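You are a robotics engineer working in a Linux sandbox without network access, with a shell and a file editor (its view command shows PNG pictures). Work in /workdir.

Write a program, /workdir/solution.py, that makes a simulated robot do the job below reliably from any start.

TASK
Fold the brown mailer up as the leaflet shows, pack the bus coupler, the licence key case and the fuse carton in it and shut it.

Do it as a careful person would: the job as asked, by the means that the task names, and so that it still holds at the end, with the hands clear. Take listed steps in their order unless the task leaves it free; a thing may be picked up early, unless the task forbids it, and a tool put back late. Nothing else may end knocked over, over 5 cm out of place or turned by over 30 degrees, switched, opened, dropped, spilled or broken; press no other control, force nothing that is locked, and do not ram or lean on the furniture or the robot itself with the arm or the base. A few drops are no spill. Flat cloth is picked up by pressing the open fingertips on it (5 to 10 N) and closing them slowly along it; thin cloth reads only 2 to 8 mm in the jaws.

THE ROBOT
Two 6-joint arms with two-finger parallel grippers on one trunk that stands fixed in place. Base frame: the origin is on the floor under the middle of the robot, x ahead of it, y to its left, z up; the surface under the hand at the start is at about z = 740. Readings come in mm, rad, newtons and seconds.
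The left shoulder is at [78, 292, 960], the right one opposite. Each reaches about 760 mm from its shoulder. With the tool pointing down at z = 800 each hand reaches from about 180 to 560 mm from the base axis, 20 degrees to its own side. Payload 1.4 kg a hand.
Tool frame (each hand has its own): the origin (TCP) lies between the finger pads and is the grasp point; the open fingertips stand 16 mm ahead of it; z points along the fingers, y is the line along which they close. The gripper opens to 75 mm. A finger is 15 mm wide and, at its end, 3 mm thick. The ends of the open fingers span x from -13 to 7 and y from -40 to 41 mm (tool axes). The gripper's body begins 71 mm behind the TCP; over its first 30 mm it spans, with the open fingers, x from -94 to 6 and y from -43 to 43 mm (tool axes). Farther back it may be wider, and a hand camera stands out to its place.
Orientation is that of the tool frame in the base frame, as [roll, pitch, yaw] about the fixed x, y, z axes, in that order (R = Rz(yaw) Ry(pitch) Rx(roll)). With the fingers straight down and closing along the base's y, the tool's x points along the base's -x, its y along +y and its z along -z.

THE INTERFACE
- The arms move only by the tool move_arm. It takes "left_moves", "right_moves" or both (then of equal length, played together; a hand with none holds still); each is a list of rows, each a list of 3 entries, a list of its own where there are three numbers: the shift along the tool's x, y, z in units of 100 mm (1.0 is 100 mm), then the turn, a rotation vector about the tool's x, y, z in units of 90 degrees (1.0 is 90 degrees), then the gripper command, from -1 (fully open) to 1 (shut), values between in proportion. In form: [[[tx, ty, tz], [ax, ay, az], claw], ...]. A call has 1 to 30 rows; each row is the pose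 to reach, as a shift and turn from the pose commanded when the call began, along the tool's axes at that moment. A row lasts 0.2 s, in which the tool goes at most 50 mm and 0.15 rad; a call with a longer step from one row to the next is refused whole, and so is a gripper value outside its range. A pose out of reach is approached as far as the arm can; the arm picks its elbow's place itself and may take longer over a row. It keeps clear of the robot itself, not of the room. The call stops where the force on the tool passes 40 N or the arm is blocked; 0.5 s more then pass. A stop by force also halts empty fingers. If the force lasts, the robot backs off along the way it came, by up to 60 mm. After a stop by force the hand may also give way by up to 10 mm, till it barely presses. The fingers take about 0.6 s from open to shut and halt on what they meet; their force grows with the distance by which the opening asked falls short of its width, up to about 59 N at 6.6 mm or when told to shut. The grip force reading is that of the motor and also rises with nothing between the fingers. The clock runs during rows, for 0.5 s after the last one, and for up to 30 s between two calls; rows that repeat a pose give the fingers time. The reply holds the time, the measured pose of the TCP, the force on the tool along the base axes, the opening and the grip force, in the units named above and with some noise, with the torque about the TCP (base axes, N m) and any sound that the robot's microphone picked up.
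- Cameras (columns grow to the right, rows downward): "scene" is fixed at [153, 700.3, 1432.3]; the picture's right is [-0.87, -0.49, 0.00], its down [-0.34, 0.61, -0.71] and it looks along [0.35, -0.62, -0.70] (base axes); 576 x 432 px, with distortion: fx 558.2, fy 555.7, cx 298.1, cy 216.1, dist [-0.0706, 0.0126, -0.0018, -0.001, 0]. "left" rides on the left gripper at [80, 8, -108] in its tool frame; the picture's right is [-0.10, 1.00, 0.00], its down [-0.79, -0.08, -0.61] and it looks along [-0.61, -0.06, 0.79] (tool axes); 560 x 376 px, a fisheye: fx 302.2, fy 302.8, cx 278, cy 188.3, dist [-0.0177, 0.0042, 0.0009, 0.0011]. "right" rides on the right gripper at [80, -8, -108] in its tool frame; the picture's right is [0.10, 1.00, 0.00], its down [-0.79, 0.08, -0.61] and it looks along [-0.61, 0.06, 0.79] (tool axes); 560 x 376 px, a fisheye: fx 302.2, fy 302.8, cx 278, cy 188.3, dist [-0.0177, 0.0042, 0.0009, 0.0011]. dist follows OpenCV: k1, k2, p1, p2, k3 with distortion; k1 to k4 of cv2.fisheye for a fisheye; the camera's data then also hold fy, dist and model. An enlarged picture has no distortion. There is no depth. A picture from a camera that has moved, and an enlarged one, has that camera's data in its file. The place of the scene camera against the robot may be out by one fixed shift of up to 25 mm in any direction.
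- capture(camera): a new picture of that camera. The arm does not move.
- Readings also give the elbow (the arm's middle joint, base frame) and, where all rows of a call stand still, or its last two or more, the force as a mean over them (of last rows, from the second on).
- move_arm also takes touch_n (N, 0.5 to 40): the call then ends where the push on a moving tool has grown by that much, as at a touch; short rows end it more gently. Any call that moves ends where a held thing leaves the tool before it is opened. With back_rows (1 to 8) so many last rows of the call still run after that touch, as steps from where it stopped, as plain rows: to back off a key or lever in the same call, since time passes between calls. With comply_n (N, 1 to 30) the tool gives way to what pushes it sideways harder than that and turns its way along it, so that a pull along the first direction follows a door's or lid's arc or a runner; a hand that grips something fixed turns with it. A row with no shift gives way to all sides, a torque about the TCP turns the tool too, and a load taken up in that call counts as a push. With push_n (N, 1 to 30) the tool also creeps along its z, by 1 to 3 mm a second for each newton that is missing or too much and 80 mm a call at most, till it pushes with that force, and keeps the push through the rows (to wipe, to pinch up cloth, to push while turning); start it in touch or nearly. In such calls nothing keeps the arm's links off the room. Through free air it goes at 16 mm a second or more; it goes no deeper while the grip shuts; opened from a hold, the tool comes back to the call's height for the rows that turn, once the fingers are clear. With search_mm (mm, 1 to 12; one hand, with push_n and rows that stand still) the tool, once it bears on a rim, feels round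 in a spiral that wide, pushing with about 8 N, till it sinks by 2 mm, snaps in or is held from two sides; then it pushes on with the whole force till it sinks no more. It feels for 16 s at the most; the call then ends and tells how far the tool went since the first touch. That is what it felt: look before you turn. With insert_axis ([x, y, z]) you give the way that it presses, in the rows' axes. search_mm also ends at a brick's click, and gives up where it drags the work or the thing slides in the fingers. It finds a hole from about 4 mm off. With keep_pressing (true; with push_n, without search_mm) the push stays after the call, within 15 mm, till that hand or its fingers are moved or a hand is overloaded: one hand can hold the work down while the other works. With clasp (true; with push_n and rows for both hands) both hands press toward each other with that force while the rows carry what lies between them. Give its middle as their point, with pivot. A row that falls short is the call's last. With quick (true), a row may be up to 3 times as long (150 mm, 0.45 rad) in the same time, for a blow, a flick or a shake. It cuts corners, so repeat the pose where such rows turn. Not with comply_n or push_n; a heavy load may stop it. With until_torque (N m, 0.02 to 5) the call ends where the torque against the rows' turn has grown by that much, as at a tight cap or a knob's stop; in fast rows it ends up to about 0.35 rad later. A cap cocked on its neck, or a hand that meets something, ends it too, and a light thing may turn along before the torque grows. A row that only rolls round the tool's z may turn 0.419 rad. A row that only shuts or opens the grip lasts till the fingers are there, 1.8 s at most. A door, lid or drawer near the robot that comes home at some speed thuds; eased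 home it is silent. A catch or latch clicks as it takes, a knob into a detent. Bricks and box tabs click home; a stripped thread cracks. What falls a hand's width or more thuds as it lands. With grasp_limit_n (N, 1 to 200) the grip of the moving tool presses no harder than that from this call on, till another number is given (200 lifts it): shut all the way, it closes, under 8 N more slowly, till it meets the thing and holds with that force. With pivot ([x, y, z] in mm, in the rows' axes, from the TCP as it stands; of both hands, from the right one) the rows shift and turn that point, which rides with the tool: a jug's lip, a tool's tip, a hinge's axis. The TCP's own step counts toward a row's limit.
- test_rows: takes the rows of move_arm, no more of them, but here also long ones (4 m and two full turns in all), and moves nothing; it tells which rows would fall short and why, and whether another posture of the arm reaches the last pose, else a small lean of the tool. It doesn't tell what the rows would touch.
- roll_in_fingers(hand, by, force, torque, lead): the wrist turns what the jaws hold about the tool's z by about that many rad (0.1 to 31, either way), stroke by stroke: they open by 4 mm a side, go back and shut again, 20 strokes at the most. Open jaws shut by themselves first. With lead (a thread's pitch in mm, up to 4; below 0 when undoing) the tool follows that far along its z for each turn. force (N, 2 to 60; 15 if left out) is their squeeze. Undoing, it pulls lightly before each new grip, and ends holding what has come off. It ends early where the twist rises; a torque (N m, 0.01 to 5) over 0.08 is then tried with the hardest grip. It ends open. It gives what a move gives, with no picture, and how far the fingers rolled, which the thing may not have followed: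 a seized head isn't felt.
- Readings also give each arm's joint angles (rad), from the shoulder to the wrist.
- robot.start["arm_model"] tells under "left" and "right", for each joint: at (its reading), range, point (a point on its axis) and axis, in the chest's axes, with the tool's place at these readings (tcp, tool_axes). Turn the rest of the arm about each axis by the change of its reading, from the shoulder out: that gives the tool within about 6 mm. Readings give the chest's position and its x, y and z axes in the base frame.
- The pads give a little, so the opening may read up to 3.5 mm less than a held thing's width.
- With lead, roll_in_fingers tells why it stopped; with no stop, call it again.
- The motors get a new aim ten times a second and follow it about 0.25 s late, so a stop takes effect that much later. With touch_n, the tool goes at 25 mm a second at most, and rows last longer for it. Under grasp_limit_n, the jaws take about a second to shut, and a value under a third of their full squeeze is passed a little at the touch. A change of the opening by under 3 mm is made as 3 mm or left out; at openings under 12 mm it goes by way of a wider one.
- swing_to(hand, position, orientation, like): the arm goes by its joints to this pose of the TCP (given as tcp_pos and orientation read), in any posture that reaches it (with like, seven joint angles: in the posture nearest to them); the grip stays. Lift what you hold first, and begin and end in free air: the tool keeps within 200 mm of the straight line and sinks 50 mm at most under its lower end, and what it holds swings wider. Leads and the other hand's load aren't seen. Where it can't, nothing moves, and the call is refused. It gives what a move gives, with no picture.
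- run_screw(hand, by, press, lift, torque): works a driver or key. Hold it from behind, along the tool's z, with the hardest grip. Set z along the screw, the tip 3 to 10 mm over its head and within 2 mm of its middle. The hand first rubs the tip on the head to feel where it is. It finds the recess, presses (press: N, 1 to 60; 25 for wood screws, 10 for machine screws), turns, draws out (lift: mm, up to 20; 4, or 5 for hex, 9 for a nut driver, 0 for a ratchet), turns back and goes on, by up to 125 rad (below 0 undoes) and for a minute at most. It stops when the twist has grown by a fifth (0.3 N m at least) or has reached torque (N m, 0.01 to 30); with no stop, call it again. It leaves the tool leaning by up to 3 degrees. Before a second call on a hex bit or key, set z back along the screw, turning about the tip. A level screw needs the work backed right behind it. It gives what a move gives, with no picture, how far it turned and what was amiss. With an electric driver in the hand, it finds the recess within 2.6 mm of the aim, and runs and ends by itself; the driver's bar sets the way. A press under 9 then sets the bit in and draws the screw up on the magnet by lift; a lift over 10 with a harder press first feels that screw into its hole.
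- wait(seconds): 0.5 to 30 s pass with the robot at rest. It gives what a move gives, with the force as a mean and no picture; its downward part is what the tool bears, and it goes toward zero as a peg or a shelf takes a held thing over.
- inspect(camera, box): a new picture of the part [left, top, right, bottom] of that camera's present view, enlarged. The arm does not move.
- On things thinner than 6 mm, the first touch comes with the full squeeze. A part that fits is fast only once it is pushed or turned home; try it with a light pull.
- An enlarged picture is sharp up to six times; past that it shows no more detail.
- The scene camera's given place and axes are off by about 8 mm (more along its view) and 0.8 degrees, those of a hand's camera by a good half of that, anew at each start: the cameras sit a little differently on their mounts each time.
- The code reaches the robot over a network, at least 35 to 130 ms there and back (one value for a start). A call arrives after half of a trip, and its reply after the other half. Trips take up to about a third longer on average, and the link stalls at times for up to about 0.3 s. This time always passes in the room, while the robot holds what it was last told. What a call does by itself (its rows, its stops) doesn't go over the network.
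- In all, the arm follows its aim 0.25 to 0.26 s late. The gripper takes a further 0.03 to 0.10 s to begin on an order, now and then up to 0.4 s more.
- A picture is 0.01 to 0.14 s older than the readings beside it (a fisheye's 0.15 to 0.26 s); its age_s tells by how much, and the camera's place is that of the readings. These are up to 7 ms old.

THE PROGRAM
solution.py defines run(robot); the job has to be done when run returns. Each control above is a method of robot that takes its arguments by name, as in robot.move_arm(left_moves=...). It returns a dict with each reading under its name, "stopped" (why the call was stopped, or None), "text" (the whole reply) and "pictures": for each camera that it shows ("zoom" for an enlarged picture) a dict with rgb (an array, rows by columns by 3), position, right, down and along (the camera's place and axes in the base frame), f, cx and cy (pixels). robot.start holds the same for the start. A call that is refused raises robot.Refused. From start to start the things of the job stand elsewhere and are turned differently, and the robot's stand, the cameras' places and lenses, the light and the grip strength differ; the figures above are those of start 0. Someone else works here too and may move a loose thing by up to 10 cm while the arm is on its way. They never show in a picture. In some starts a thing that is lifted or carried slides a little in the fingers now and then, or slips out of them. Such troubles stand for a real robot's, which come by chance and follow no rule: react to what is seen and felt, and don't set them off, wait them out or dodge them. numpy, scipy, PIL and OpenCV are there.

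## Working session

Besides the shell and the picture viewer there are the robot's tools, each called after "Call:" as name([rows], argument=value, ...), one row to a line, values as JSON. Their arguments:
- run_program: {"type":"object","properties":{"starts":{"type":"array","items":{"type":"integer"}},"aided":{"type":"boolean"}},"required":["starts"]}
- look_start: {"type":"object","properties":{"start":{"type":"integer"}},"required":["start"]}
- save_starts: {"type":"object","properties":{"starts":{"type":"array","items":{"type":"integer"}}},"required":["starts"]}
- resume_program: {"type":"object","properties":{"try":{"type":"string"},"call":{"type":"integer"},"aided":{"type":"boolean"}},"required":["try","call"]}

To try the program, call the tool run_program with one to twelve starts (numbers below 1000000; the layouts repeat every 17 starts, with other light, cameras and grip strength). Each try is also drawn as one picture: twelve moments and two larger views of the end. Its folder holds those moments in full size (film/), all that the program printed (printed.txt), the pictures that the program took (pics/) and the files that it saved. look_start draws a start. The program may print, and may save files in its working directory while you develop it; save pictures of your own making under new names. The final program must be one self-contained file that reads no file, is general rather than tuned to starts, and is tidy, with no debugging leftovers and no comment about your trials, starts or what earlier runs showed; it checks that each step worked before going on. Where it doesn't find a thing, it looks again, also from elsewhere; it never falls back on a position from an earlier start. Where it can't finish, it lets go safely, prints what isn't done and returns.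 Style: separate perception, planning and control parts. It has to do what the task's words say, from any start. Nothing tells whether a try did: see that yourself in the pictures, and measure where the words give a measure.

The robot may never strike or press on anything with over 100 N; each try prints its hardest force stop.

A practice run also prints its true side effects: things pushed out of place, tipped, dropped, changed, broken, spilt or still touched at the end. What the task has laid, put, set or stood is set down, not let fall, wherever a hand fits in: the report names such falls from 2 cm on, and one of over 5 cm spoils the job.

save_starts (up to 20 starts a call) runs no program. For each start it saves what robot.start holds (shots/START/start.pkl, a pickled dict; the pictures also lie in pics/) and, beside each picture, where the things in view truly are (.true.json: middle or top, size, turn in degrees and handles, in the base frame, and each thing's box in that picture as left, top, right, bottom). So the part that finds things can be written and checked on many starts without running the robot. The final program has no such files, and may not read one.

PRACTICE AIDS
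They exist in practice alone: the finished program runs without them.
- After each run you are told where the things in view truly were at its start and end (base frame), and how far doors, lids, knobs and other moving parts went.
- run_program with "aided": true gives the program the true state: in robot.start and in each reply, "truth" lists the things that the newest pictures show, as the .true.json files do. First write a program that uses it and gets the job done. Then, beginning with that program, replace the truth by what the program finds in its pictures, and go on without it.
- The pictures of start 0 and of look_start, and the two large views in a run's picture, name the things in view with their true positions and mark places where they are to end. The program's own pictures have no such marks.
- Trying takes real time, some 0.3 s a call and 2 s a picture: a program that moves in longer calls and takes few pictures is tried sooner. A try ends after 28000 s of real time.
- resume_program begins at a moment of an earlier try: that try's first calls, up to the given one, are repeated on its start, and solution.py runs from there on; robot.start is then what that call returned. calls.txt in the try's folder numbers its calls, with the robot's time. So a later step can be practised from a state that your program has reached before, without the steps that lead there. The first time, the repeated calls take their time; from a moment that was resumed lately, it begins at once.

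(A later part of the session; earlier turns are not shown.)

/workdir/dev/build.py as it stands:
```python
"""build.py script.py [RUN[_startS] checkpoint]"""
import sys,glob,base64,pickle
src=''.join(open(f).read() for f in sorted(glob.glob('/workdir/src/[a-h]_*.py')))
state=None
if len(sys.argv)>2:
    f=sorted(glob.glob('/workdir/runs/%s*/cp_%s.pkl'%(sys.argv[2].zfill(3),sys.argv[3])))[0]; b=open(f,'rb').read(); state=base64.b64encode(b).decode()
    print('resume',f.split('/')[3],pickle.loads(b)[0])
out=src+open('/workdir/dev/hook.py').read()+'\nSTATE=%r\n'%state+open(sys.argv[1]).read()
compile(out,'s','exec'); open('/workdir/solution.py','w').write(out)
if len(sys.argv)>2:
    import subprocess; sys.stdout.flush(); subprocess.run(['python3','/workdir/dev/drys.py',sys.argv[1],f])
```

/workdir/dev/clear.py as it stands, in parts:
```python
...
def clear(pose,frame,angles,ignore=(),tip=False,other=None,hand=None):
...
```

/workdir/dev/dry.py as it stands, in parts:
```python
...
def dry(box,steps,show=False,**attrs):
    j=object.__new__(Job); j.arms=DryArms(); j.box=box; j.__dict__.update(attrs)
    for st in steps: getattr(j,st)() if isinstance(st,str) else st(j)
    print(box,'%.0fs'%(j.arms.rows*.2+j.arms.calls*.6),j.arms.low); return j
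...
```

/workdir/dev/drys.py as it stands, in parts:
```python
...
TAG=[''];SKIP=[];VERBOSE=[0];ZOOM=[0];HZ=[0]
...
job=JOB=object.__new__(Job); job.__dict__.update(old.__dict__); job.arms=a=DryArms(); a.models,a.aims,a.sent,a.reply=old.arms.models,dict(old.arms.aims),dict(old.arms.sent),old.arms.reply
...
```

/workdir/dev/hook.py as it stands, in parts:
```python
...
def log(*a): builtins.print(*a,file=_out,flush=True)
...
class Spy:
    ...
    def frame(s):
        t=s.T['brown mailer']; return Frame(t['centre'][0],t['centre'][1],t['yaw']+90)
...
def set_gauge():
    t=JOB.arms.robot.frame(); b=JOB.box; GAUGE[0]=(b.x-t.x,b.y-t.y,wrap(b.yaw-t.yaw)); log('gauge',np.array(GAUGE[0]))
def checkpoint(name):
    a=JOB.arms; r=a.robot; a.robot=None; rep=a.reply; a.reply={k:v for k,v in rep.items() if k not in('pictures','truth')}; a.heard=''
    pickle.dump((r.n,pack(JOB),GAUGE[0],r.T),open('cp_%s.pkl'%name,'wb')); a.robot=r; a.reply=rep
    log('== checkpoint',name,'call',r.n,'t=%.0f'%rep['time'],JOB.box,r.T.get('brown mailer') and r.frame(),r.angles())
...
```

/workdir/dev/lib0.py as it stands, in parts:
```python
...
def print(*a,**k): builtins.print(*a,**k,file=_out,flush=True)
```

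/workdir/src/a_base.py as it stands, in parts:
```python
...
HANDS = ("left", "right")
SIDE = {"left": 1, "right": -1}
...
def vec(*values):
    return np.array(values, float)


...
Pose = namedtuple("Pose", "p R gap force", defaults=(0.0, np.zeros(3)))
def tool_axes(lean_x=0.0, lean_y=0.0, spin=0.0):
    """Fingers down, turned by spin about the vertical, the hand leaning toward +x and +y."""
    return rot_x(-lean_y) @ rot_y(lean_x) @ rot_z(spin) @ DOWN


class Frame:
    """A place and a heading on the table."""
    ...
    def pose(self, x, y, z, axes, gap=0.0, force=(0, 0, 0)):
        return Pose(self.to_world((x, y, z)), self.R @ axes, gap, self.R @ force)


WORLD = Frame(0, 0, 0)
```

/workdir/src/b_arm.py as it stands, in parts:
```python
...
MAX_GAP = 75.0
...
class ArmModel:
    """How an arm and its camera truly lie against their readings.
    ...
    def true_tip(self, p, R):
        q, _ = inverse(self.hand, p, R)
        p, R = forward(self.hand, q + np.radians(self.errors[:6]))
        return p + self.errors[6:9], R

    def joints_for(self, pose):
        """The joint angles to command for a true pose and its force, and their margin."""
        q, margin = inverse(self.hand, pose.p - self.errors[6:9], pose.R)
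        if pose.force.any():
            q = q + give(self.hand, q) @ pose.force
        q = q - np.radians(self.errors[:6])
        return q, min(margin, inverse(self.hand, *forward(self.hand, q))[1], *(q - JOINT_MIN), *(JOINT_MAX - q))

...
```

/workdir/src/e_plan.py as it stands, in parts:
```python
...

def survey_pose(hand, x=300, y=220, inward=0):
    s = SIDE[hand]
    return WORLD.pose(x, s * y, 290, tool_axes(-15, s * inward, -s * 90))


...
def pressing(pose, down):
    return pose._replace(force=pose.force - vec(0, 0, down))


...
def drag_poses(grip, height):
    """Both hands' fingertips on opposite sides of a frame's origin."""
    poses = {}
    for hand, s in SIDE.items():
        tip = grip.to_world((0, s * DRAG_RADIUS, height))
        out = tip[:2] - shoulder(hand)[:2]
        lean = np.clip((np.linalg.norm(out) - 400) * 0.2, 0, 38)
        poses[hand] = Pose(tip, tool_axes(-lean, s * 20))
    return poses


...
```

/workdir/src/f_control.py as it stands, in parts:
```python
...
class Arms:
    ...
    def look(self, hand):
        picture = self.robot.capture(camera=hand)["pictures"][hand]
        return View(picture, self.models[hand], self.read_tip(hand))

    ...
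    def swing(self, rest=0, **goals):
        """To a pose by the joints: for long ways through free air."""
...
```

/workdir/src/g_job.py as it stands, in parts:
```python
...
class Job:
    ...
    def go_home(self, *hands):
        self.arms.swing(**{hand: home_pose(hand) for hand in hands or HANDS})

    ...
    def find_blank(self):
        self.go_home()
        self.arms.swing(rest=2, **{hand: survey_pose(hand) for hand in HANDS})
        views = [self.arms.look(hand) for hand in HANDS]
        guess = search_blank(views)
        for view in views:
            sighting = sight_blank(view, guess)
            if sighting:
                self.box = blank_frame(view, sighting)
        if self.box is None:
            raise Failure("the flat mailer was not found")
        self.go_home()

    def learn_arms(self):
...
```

View /workdir/tmp/m.png

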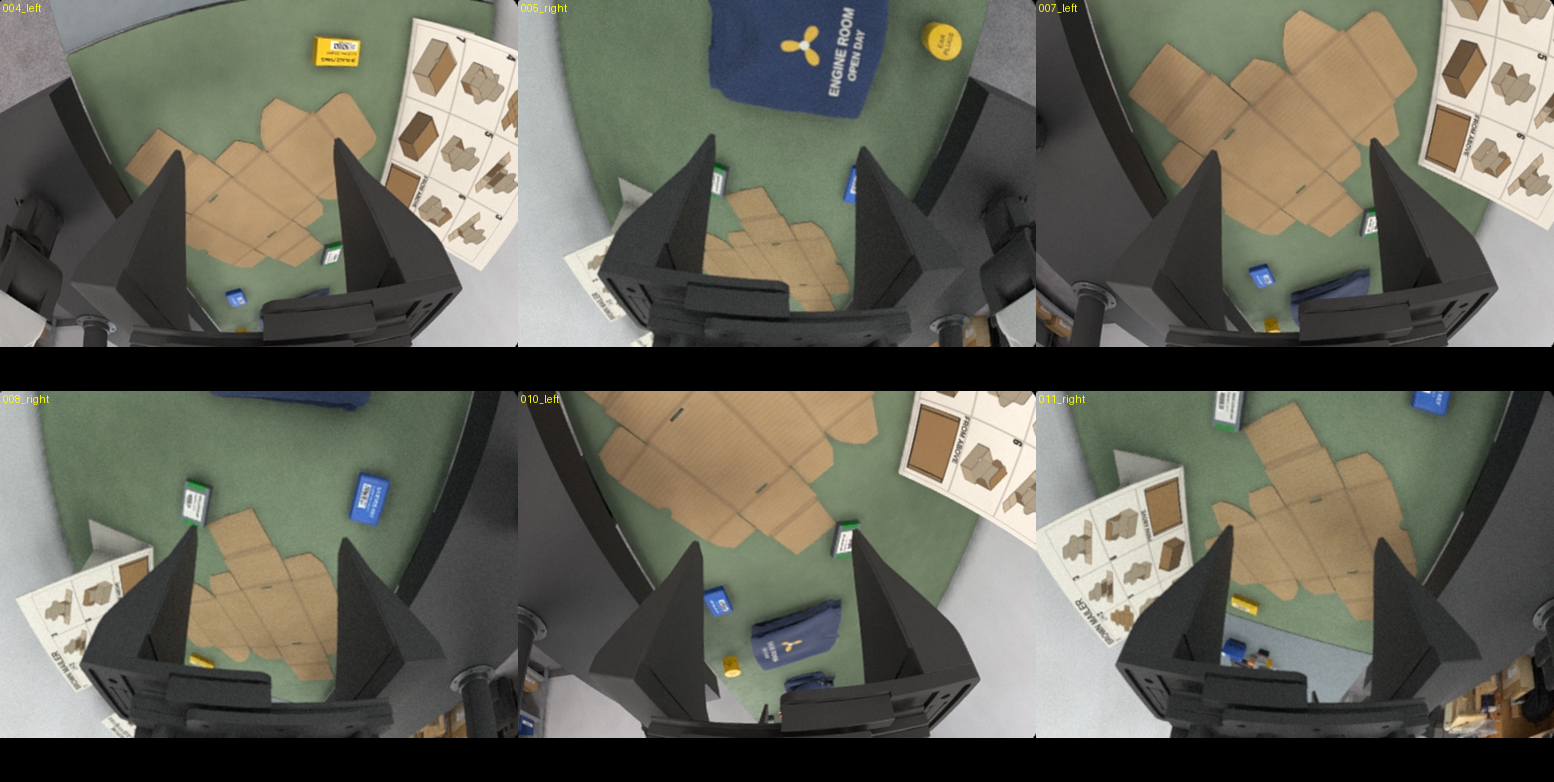

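View /workdir/tmp/maps1.png

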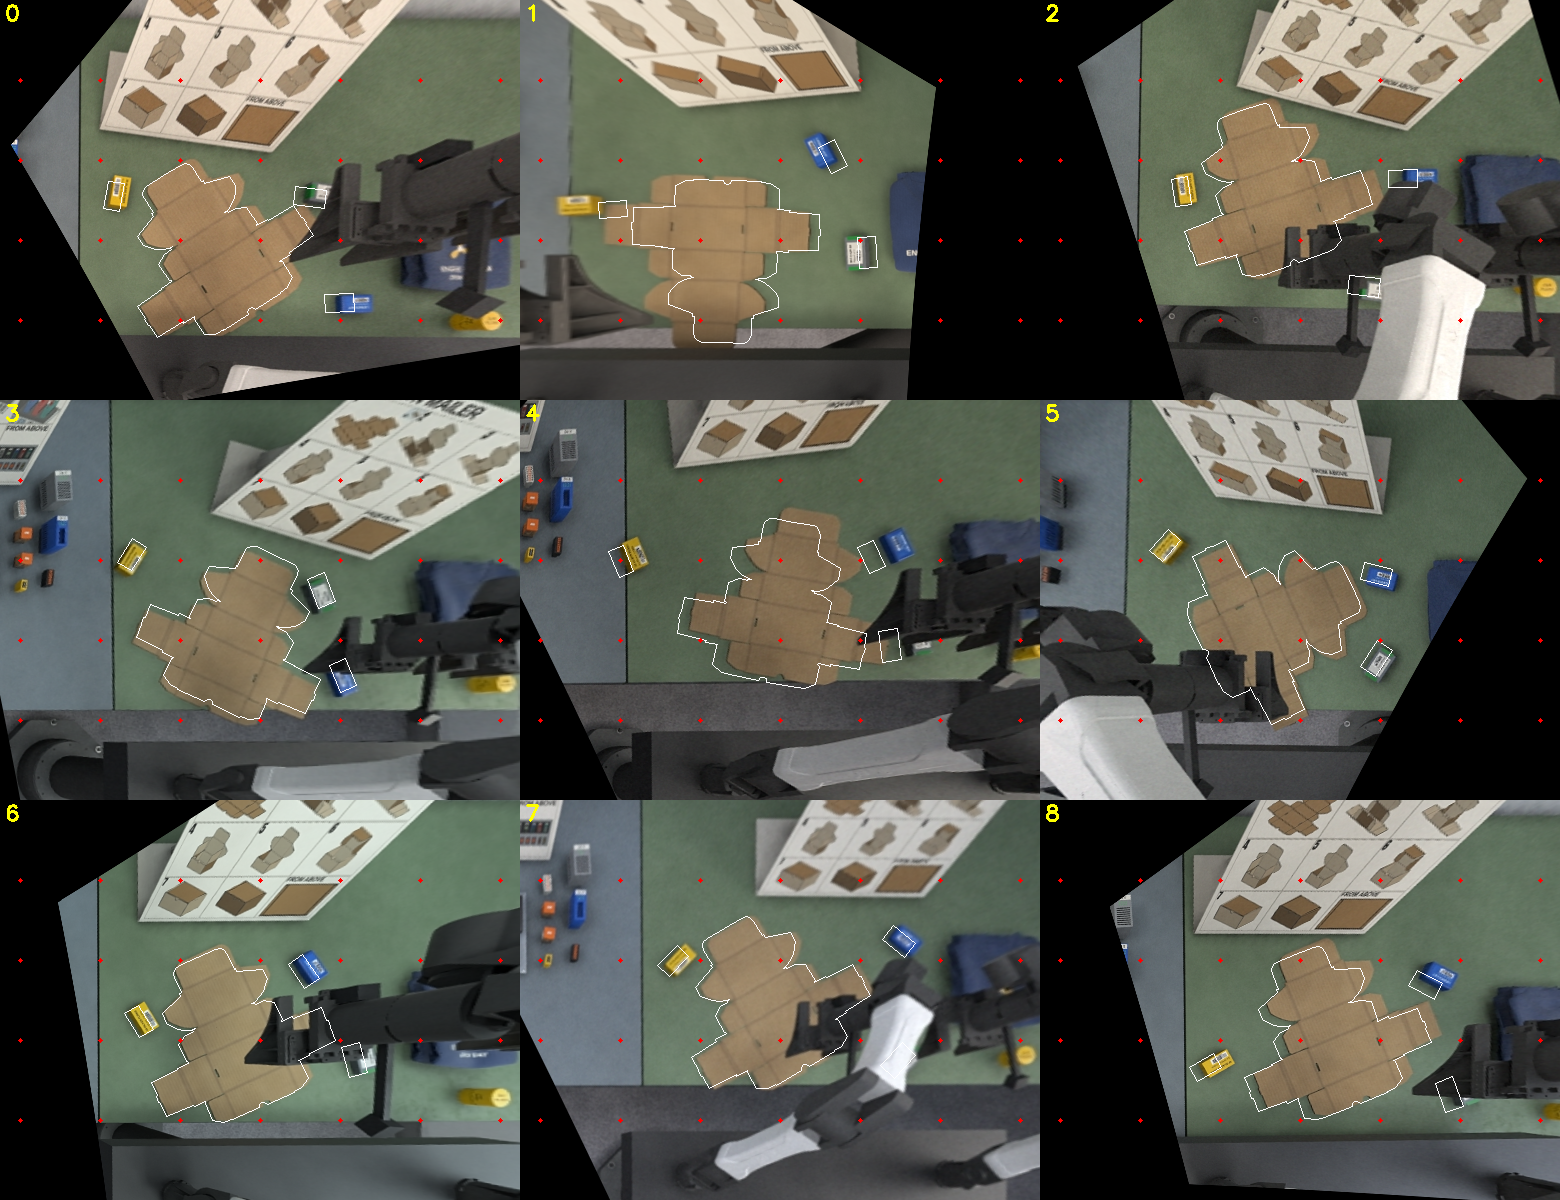

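View /workdir/tmp/maps2.png

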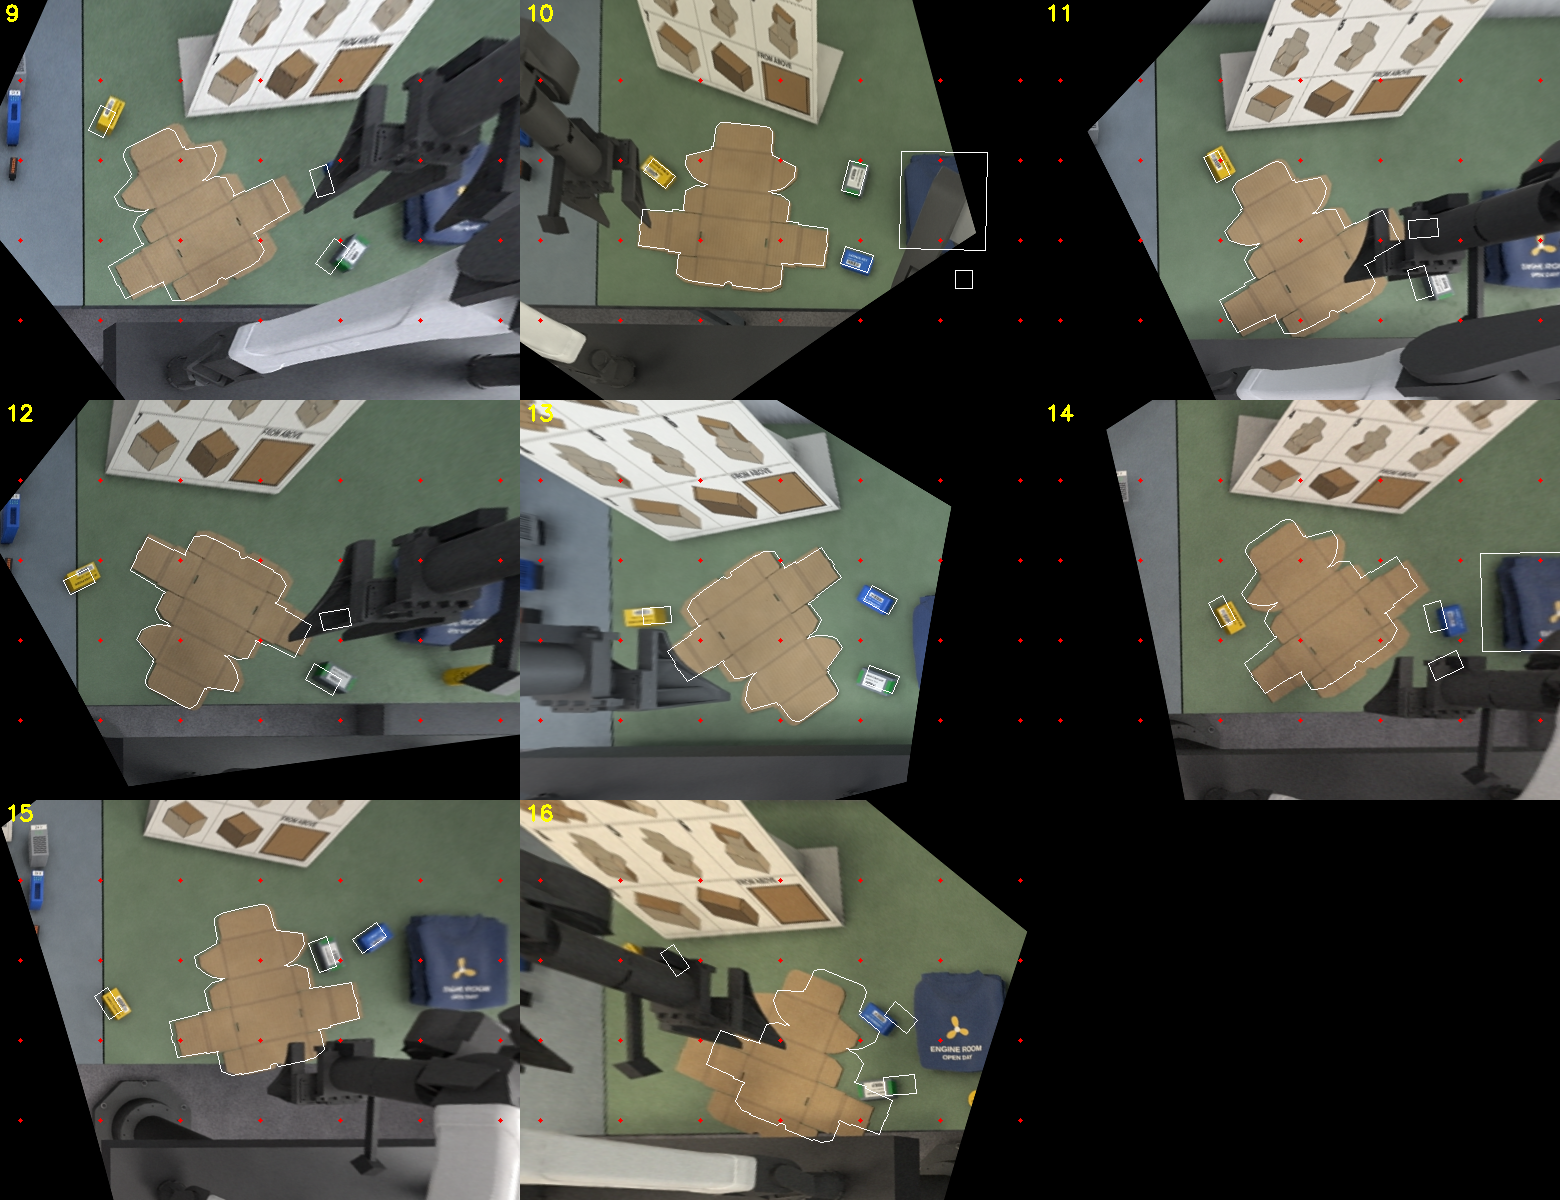

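```bash
cd /workdir; python3 - <<'E'
import cv2,numpy as np
a=cv2.imread('runs/076_start0/pics/008_right.png'); b=cv2.imread('runs/076_start0/pics/004_left.png'); c=cv2.imread('runs/076_start0/pics/005_right.png')
cr=[a[80:160,170:250],a[78:158,360:440],b[15:95,325:405],c[5:85,418:498]]
top=np.hstack([cv2.resize(x,(300,300),interpolation=cv2.INTER_CUBIC) for x in cr])
s=[cv2.resize(cv2.imread('shots/%d/pics/000_scene.png'%i),(600,450)) for i in (13,15)]
cv2.imwrite('tmp/m.png',np.vstack([top,np.hstack(s)]))
E
```

```text
(no output)
```

View /workdir/tmp/m.png

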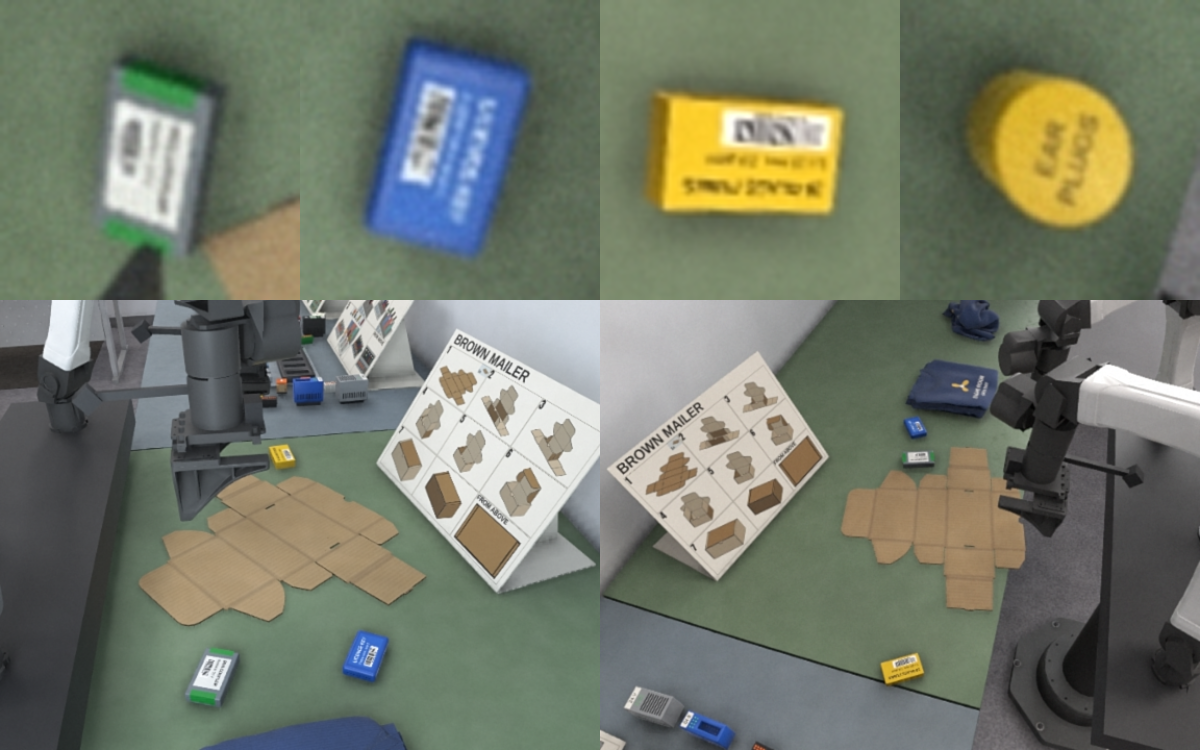

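```bash
cd /workdir
python3 - <<'E'
import re
p='/workdir/src/e_plan.py'; s=open(p).read()
s=s.replace('''def survey_pose(hand, x=300, y=220, inward=0):
    s = SIDE[hand]
    return WORLD.pose(x, s * y, 290, tool_axes(-15, s * inward, -s * 90))
''','''def survey_poses(hand):
    """Views of the table on a hand's side, from the middle outward."""
    s = SIDE[hand]
    return [WORLD.pose(x, s * y, z, tool_axes(-15, s * lean, -s * 90), MAX_GAP)
            for x, y, z, lean in ((310, 200, 290, 0), (350, 330, 250, -8), (340, 450, 260, -14))]
''')
s=s.replace('''        poses[hand] = Pose(tip, tool_axes(-lean, s * 20))''','''        poses[hand] = Pose(tip, tool_axes(-lean, s * 20, -s * 60))''')
open(p,'w').write(s)
p='/workdir/src/g_job.py'; s=open(p).read()
s=s.replace('''{hand: survey_pose(hand) for hand in HANDS}''','''{hand: survey_poses(hand)[0] for hand in HANDS}''')
open(p,'w').write(s)
E
cat > dev/t2.py <<'E'
exec(open('/workdir/dev/dry.py').read())
for p in survey_poses('left'): print(ArmModel('left').joints_for(p)[1],p.p+p.R@vec(80,0,-124))
for x,y in ((294,-49),(350,-95),(403,153),(506,98),(427,135),(360,0),(560,160),(300,-150)):
    o=[]
    for yaw in (-38,0,38):
        P=drag_poses(Frame(x,y,yaw),3)
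        o.append(' '.join('%.2f/%d'%(ArmModel(h).joints_for(pressing(P[h],4))[1],(P[h].p+P[h].R@vec(80,0,-124))[0]) for h in HANDS)+' '+clear(P['left'],Frame(0,0,0),{},other=P['right']).split('|')[1].split()[1])
    print(x,y,' | '.join(o))
E
python3 dev/t2.py; cat dev/drys.py
```

```text
0.19480598113866465 [ 277.91  280.   1149.77]
0.4073164895880783 [ 317.91  392.55 1119.74]
0.15937993262219163 [ 307.91  498.65 1135.57]
294 -49 1.11/318 0.49/189 92 | 0.92/254 0.70/254 76 | 0.77/189 1.02/318 92
350 -95 1.25/344 0.63/245 80 | 1.15/305 0.90/310 76 | 1.11/245 0.99/374 92
403 153 0.88/422 1.25/272 106 | 0.96/363 1.22/327 80 | 0.83/298 0.95/370 64
506 98 1.08/482 1.20/363 88 | 1.06/442 1.07/414 78 | 0.92/401 0.74/462 57
427 135 0.99/435 1.25/295 100 | 0.92/387 1.20/349 81 | 0.95/322 0.94/392 63
360 0 1.09/374 0.85/255 88 | 1.08/320 1.08/320 76 | 0.85/255 1.09/374 88
560 160 0.96/522 0.83/391 95 | 1.05/479 0.58/452 76 | 0.96/438 -0.06/516 63
300 -150 1.25/293 0.39/195 79 | 1.22/251 0.66/260 77 | 1.16/192 0.95/324 93
"""dry run of a dev script from a checkpoint: drys.py script [cpfile]"""
import sys,traceback,base64
exec(open('/workdir/dev/dry.py').read())
_h=open('/workdir/dev/hook.py').read(); exec(_h[_h.index('def pack('):_h.index('def run(')])
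TAG=[''];SKIP=[];VERBOSE=[0];ZOOM=[0];HZ=[0]
def log(*a): pass
def checkpoint(n): pass
def set_gauge(): pass
n,j,G,T=pickle.load(open(sys.argv[2],'rb')); old=unpack(j); GAUGE=[G]
class S:
    T=T
    def frame(s): t=T['brown mailer']; return Frame(t['centre'][0],t['centre'][1],t['yaw']+90)
    def __getattr__(s,k): return lambda *a,**kk: None
def true_box(): return job.box if job.box is not old.box else Frame(S().frame().x+G[0],S().frame().y+G[1],S().frame().yaw+G[2])
job=JOB=object.__new__(Job); job.__dict__.update(old.__dict__); job.arms=a=DryArms(); a.models,a.aims,a.sent,a.reply=old.arms.models,dict(old.arms.aims),dict(old.arms.sent),old.arms.reply
a.heard='click'
exec(compile(open(sys.argv[1]).read(),sys.argv[1],'exec'))
try: script(job,S())
except Exception: print('dry:',traceback.format_exc().strip().split('\n')[-1])
print('dry %.0fs'%(a.rows*.2+a.calls*.6),{k:(float(v[0]),v[1]) for k,v in a.low.items()})
```

```bash
cd /workdir; cat > dev/s1.py <<'E'
def script(job,spy):
    a=job.arms
    job.find_blank(); log(job.box,spy.frame())
    job.learn_arms(); log(job.box,spy.frame(),[len(g) for g in job.groups],[job.arms.models[h].true_tip(*t)[0][2] for h,t,z in job.touches]); job.go_home(); set_gauge()
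    TAG[0]='survey'
    for i in range(3):
        a.swing(rest=2,**{h:survey_poses(h)[i] for h in HANDS})
        for h in HANDS: a.look(h)
    job.go_home(); checkpoint('cal')
E
cd dev; python3 build.py s1.py
```

```text
(no output)
```

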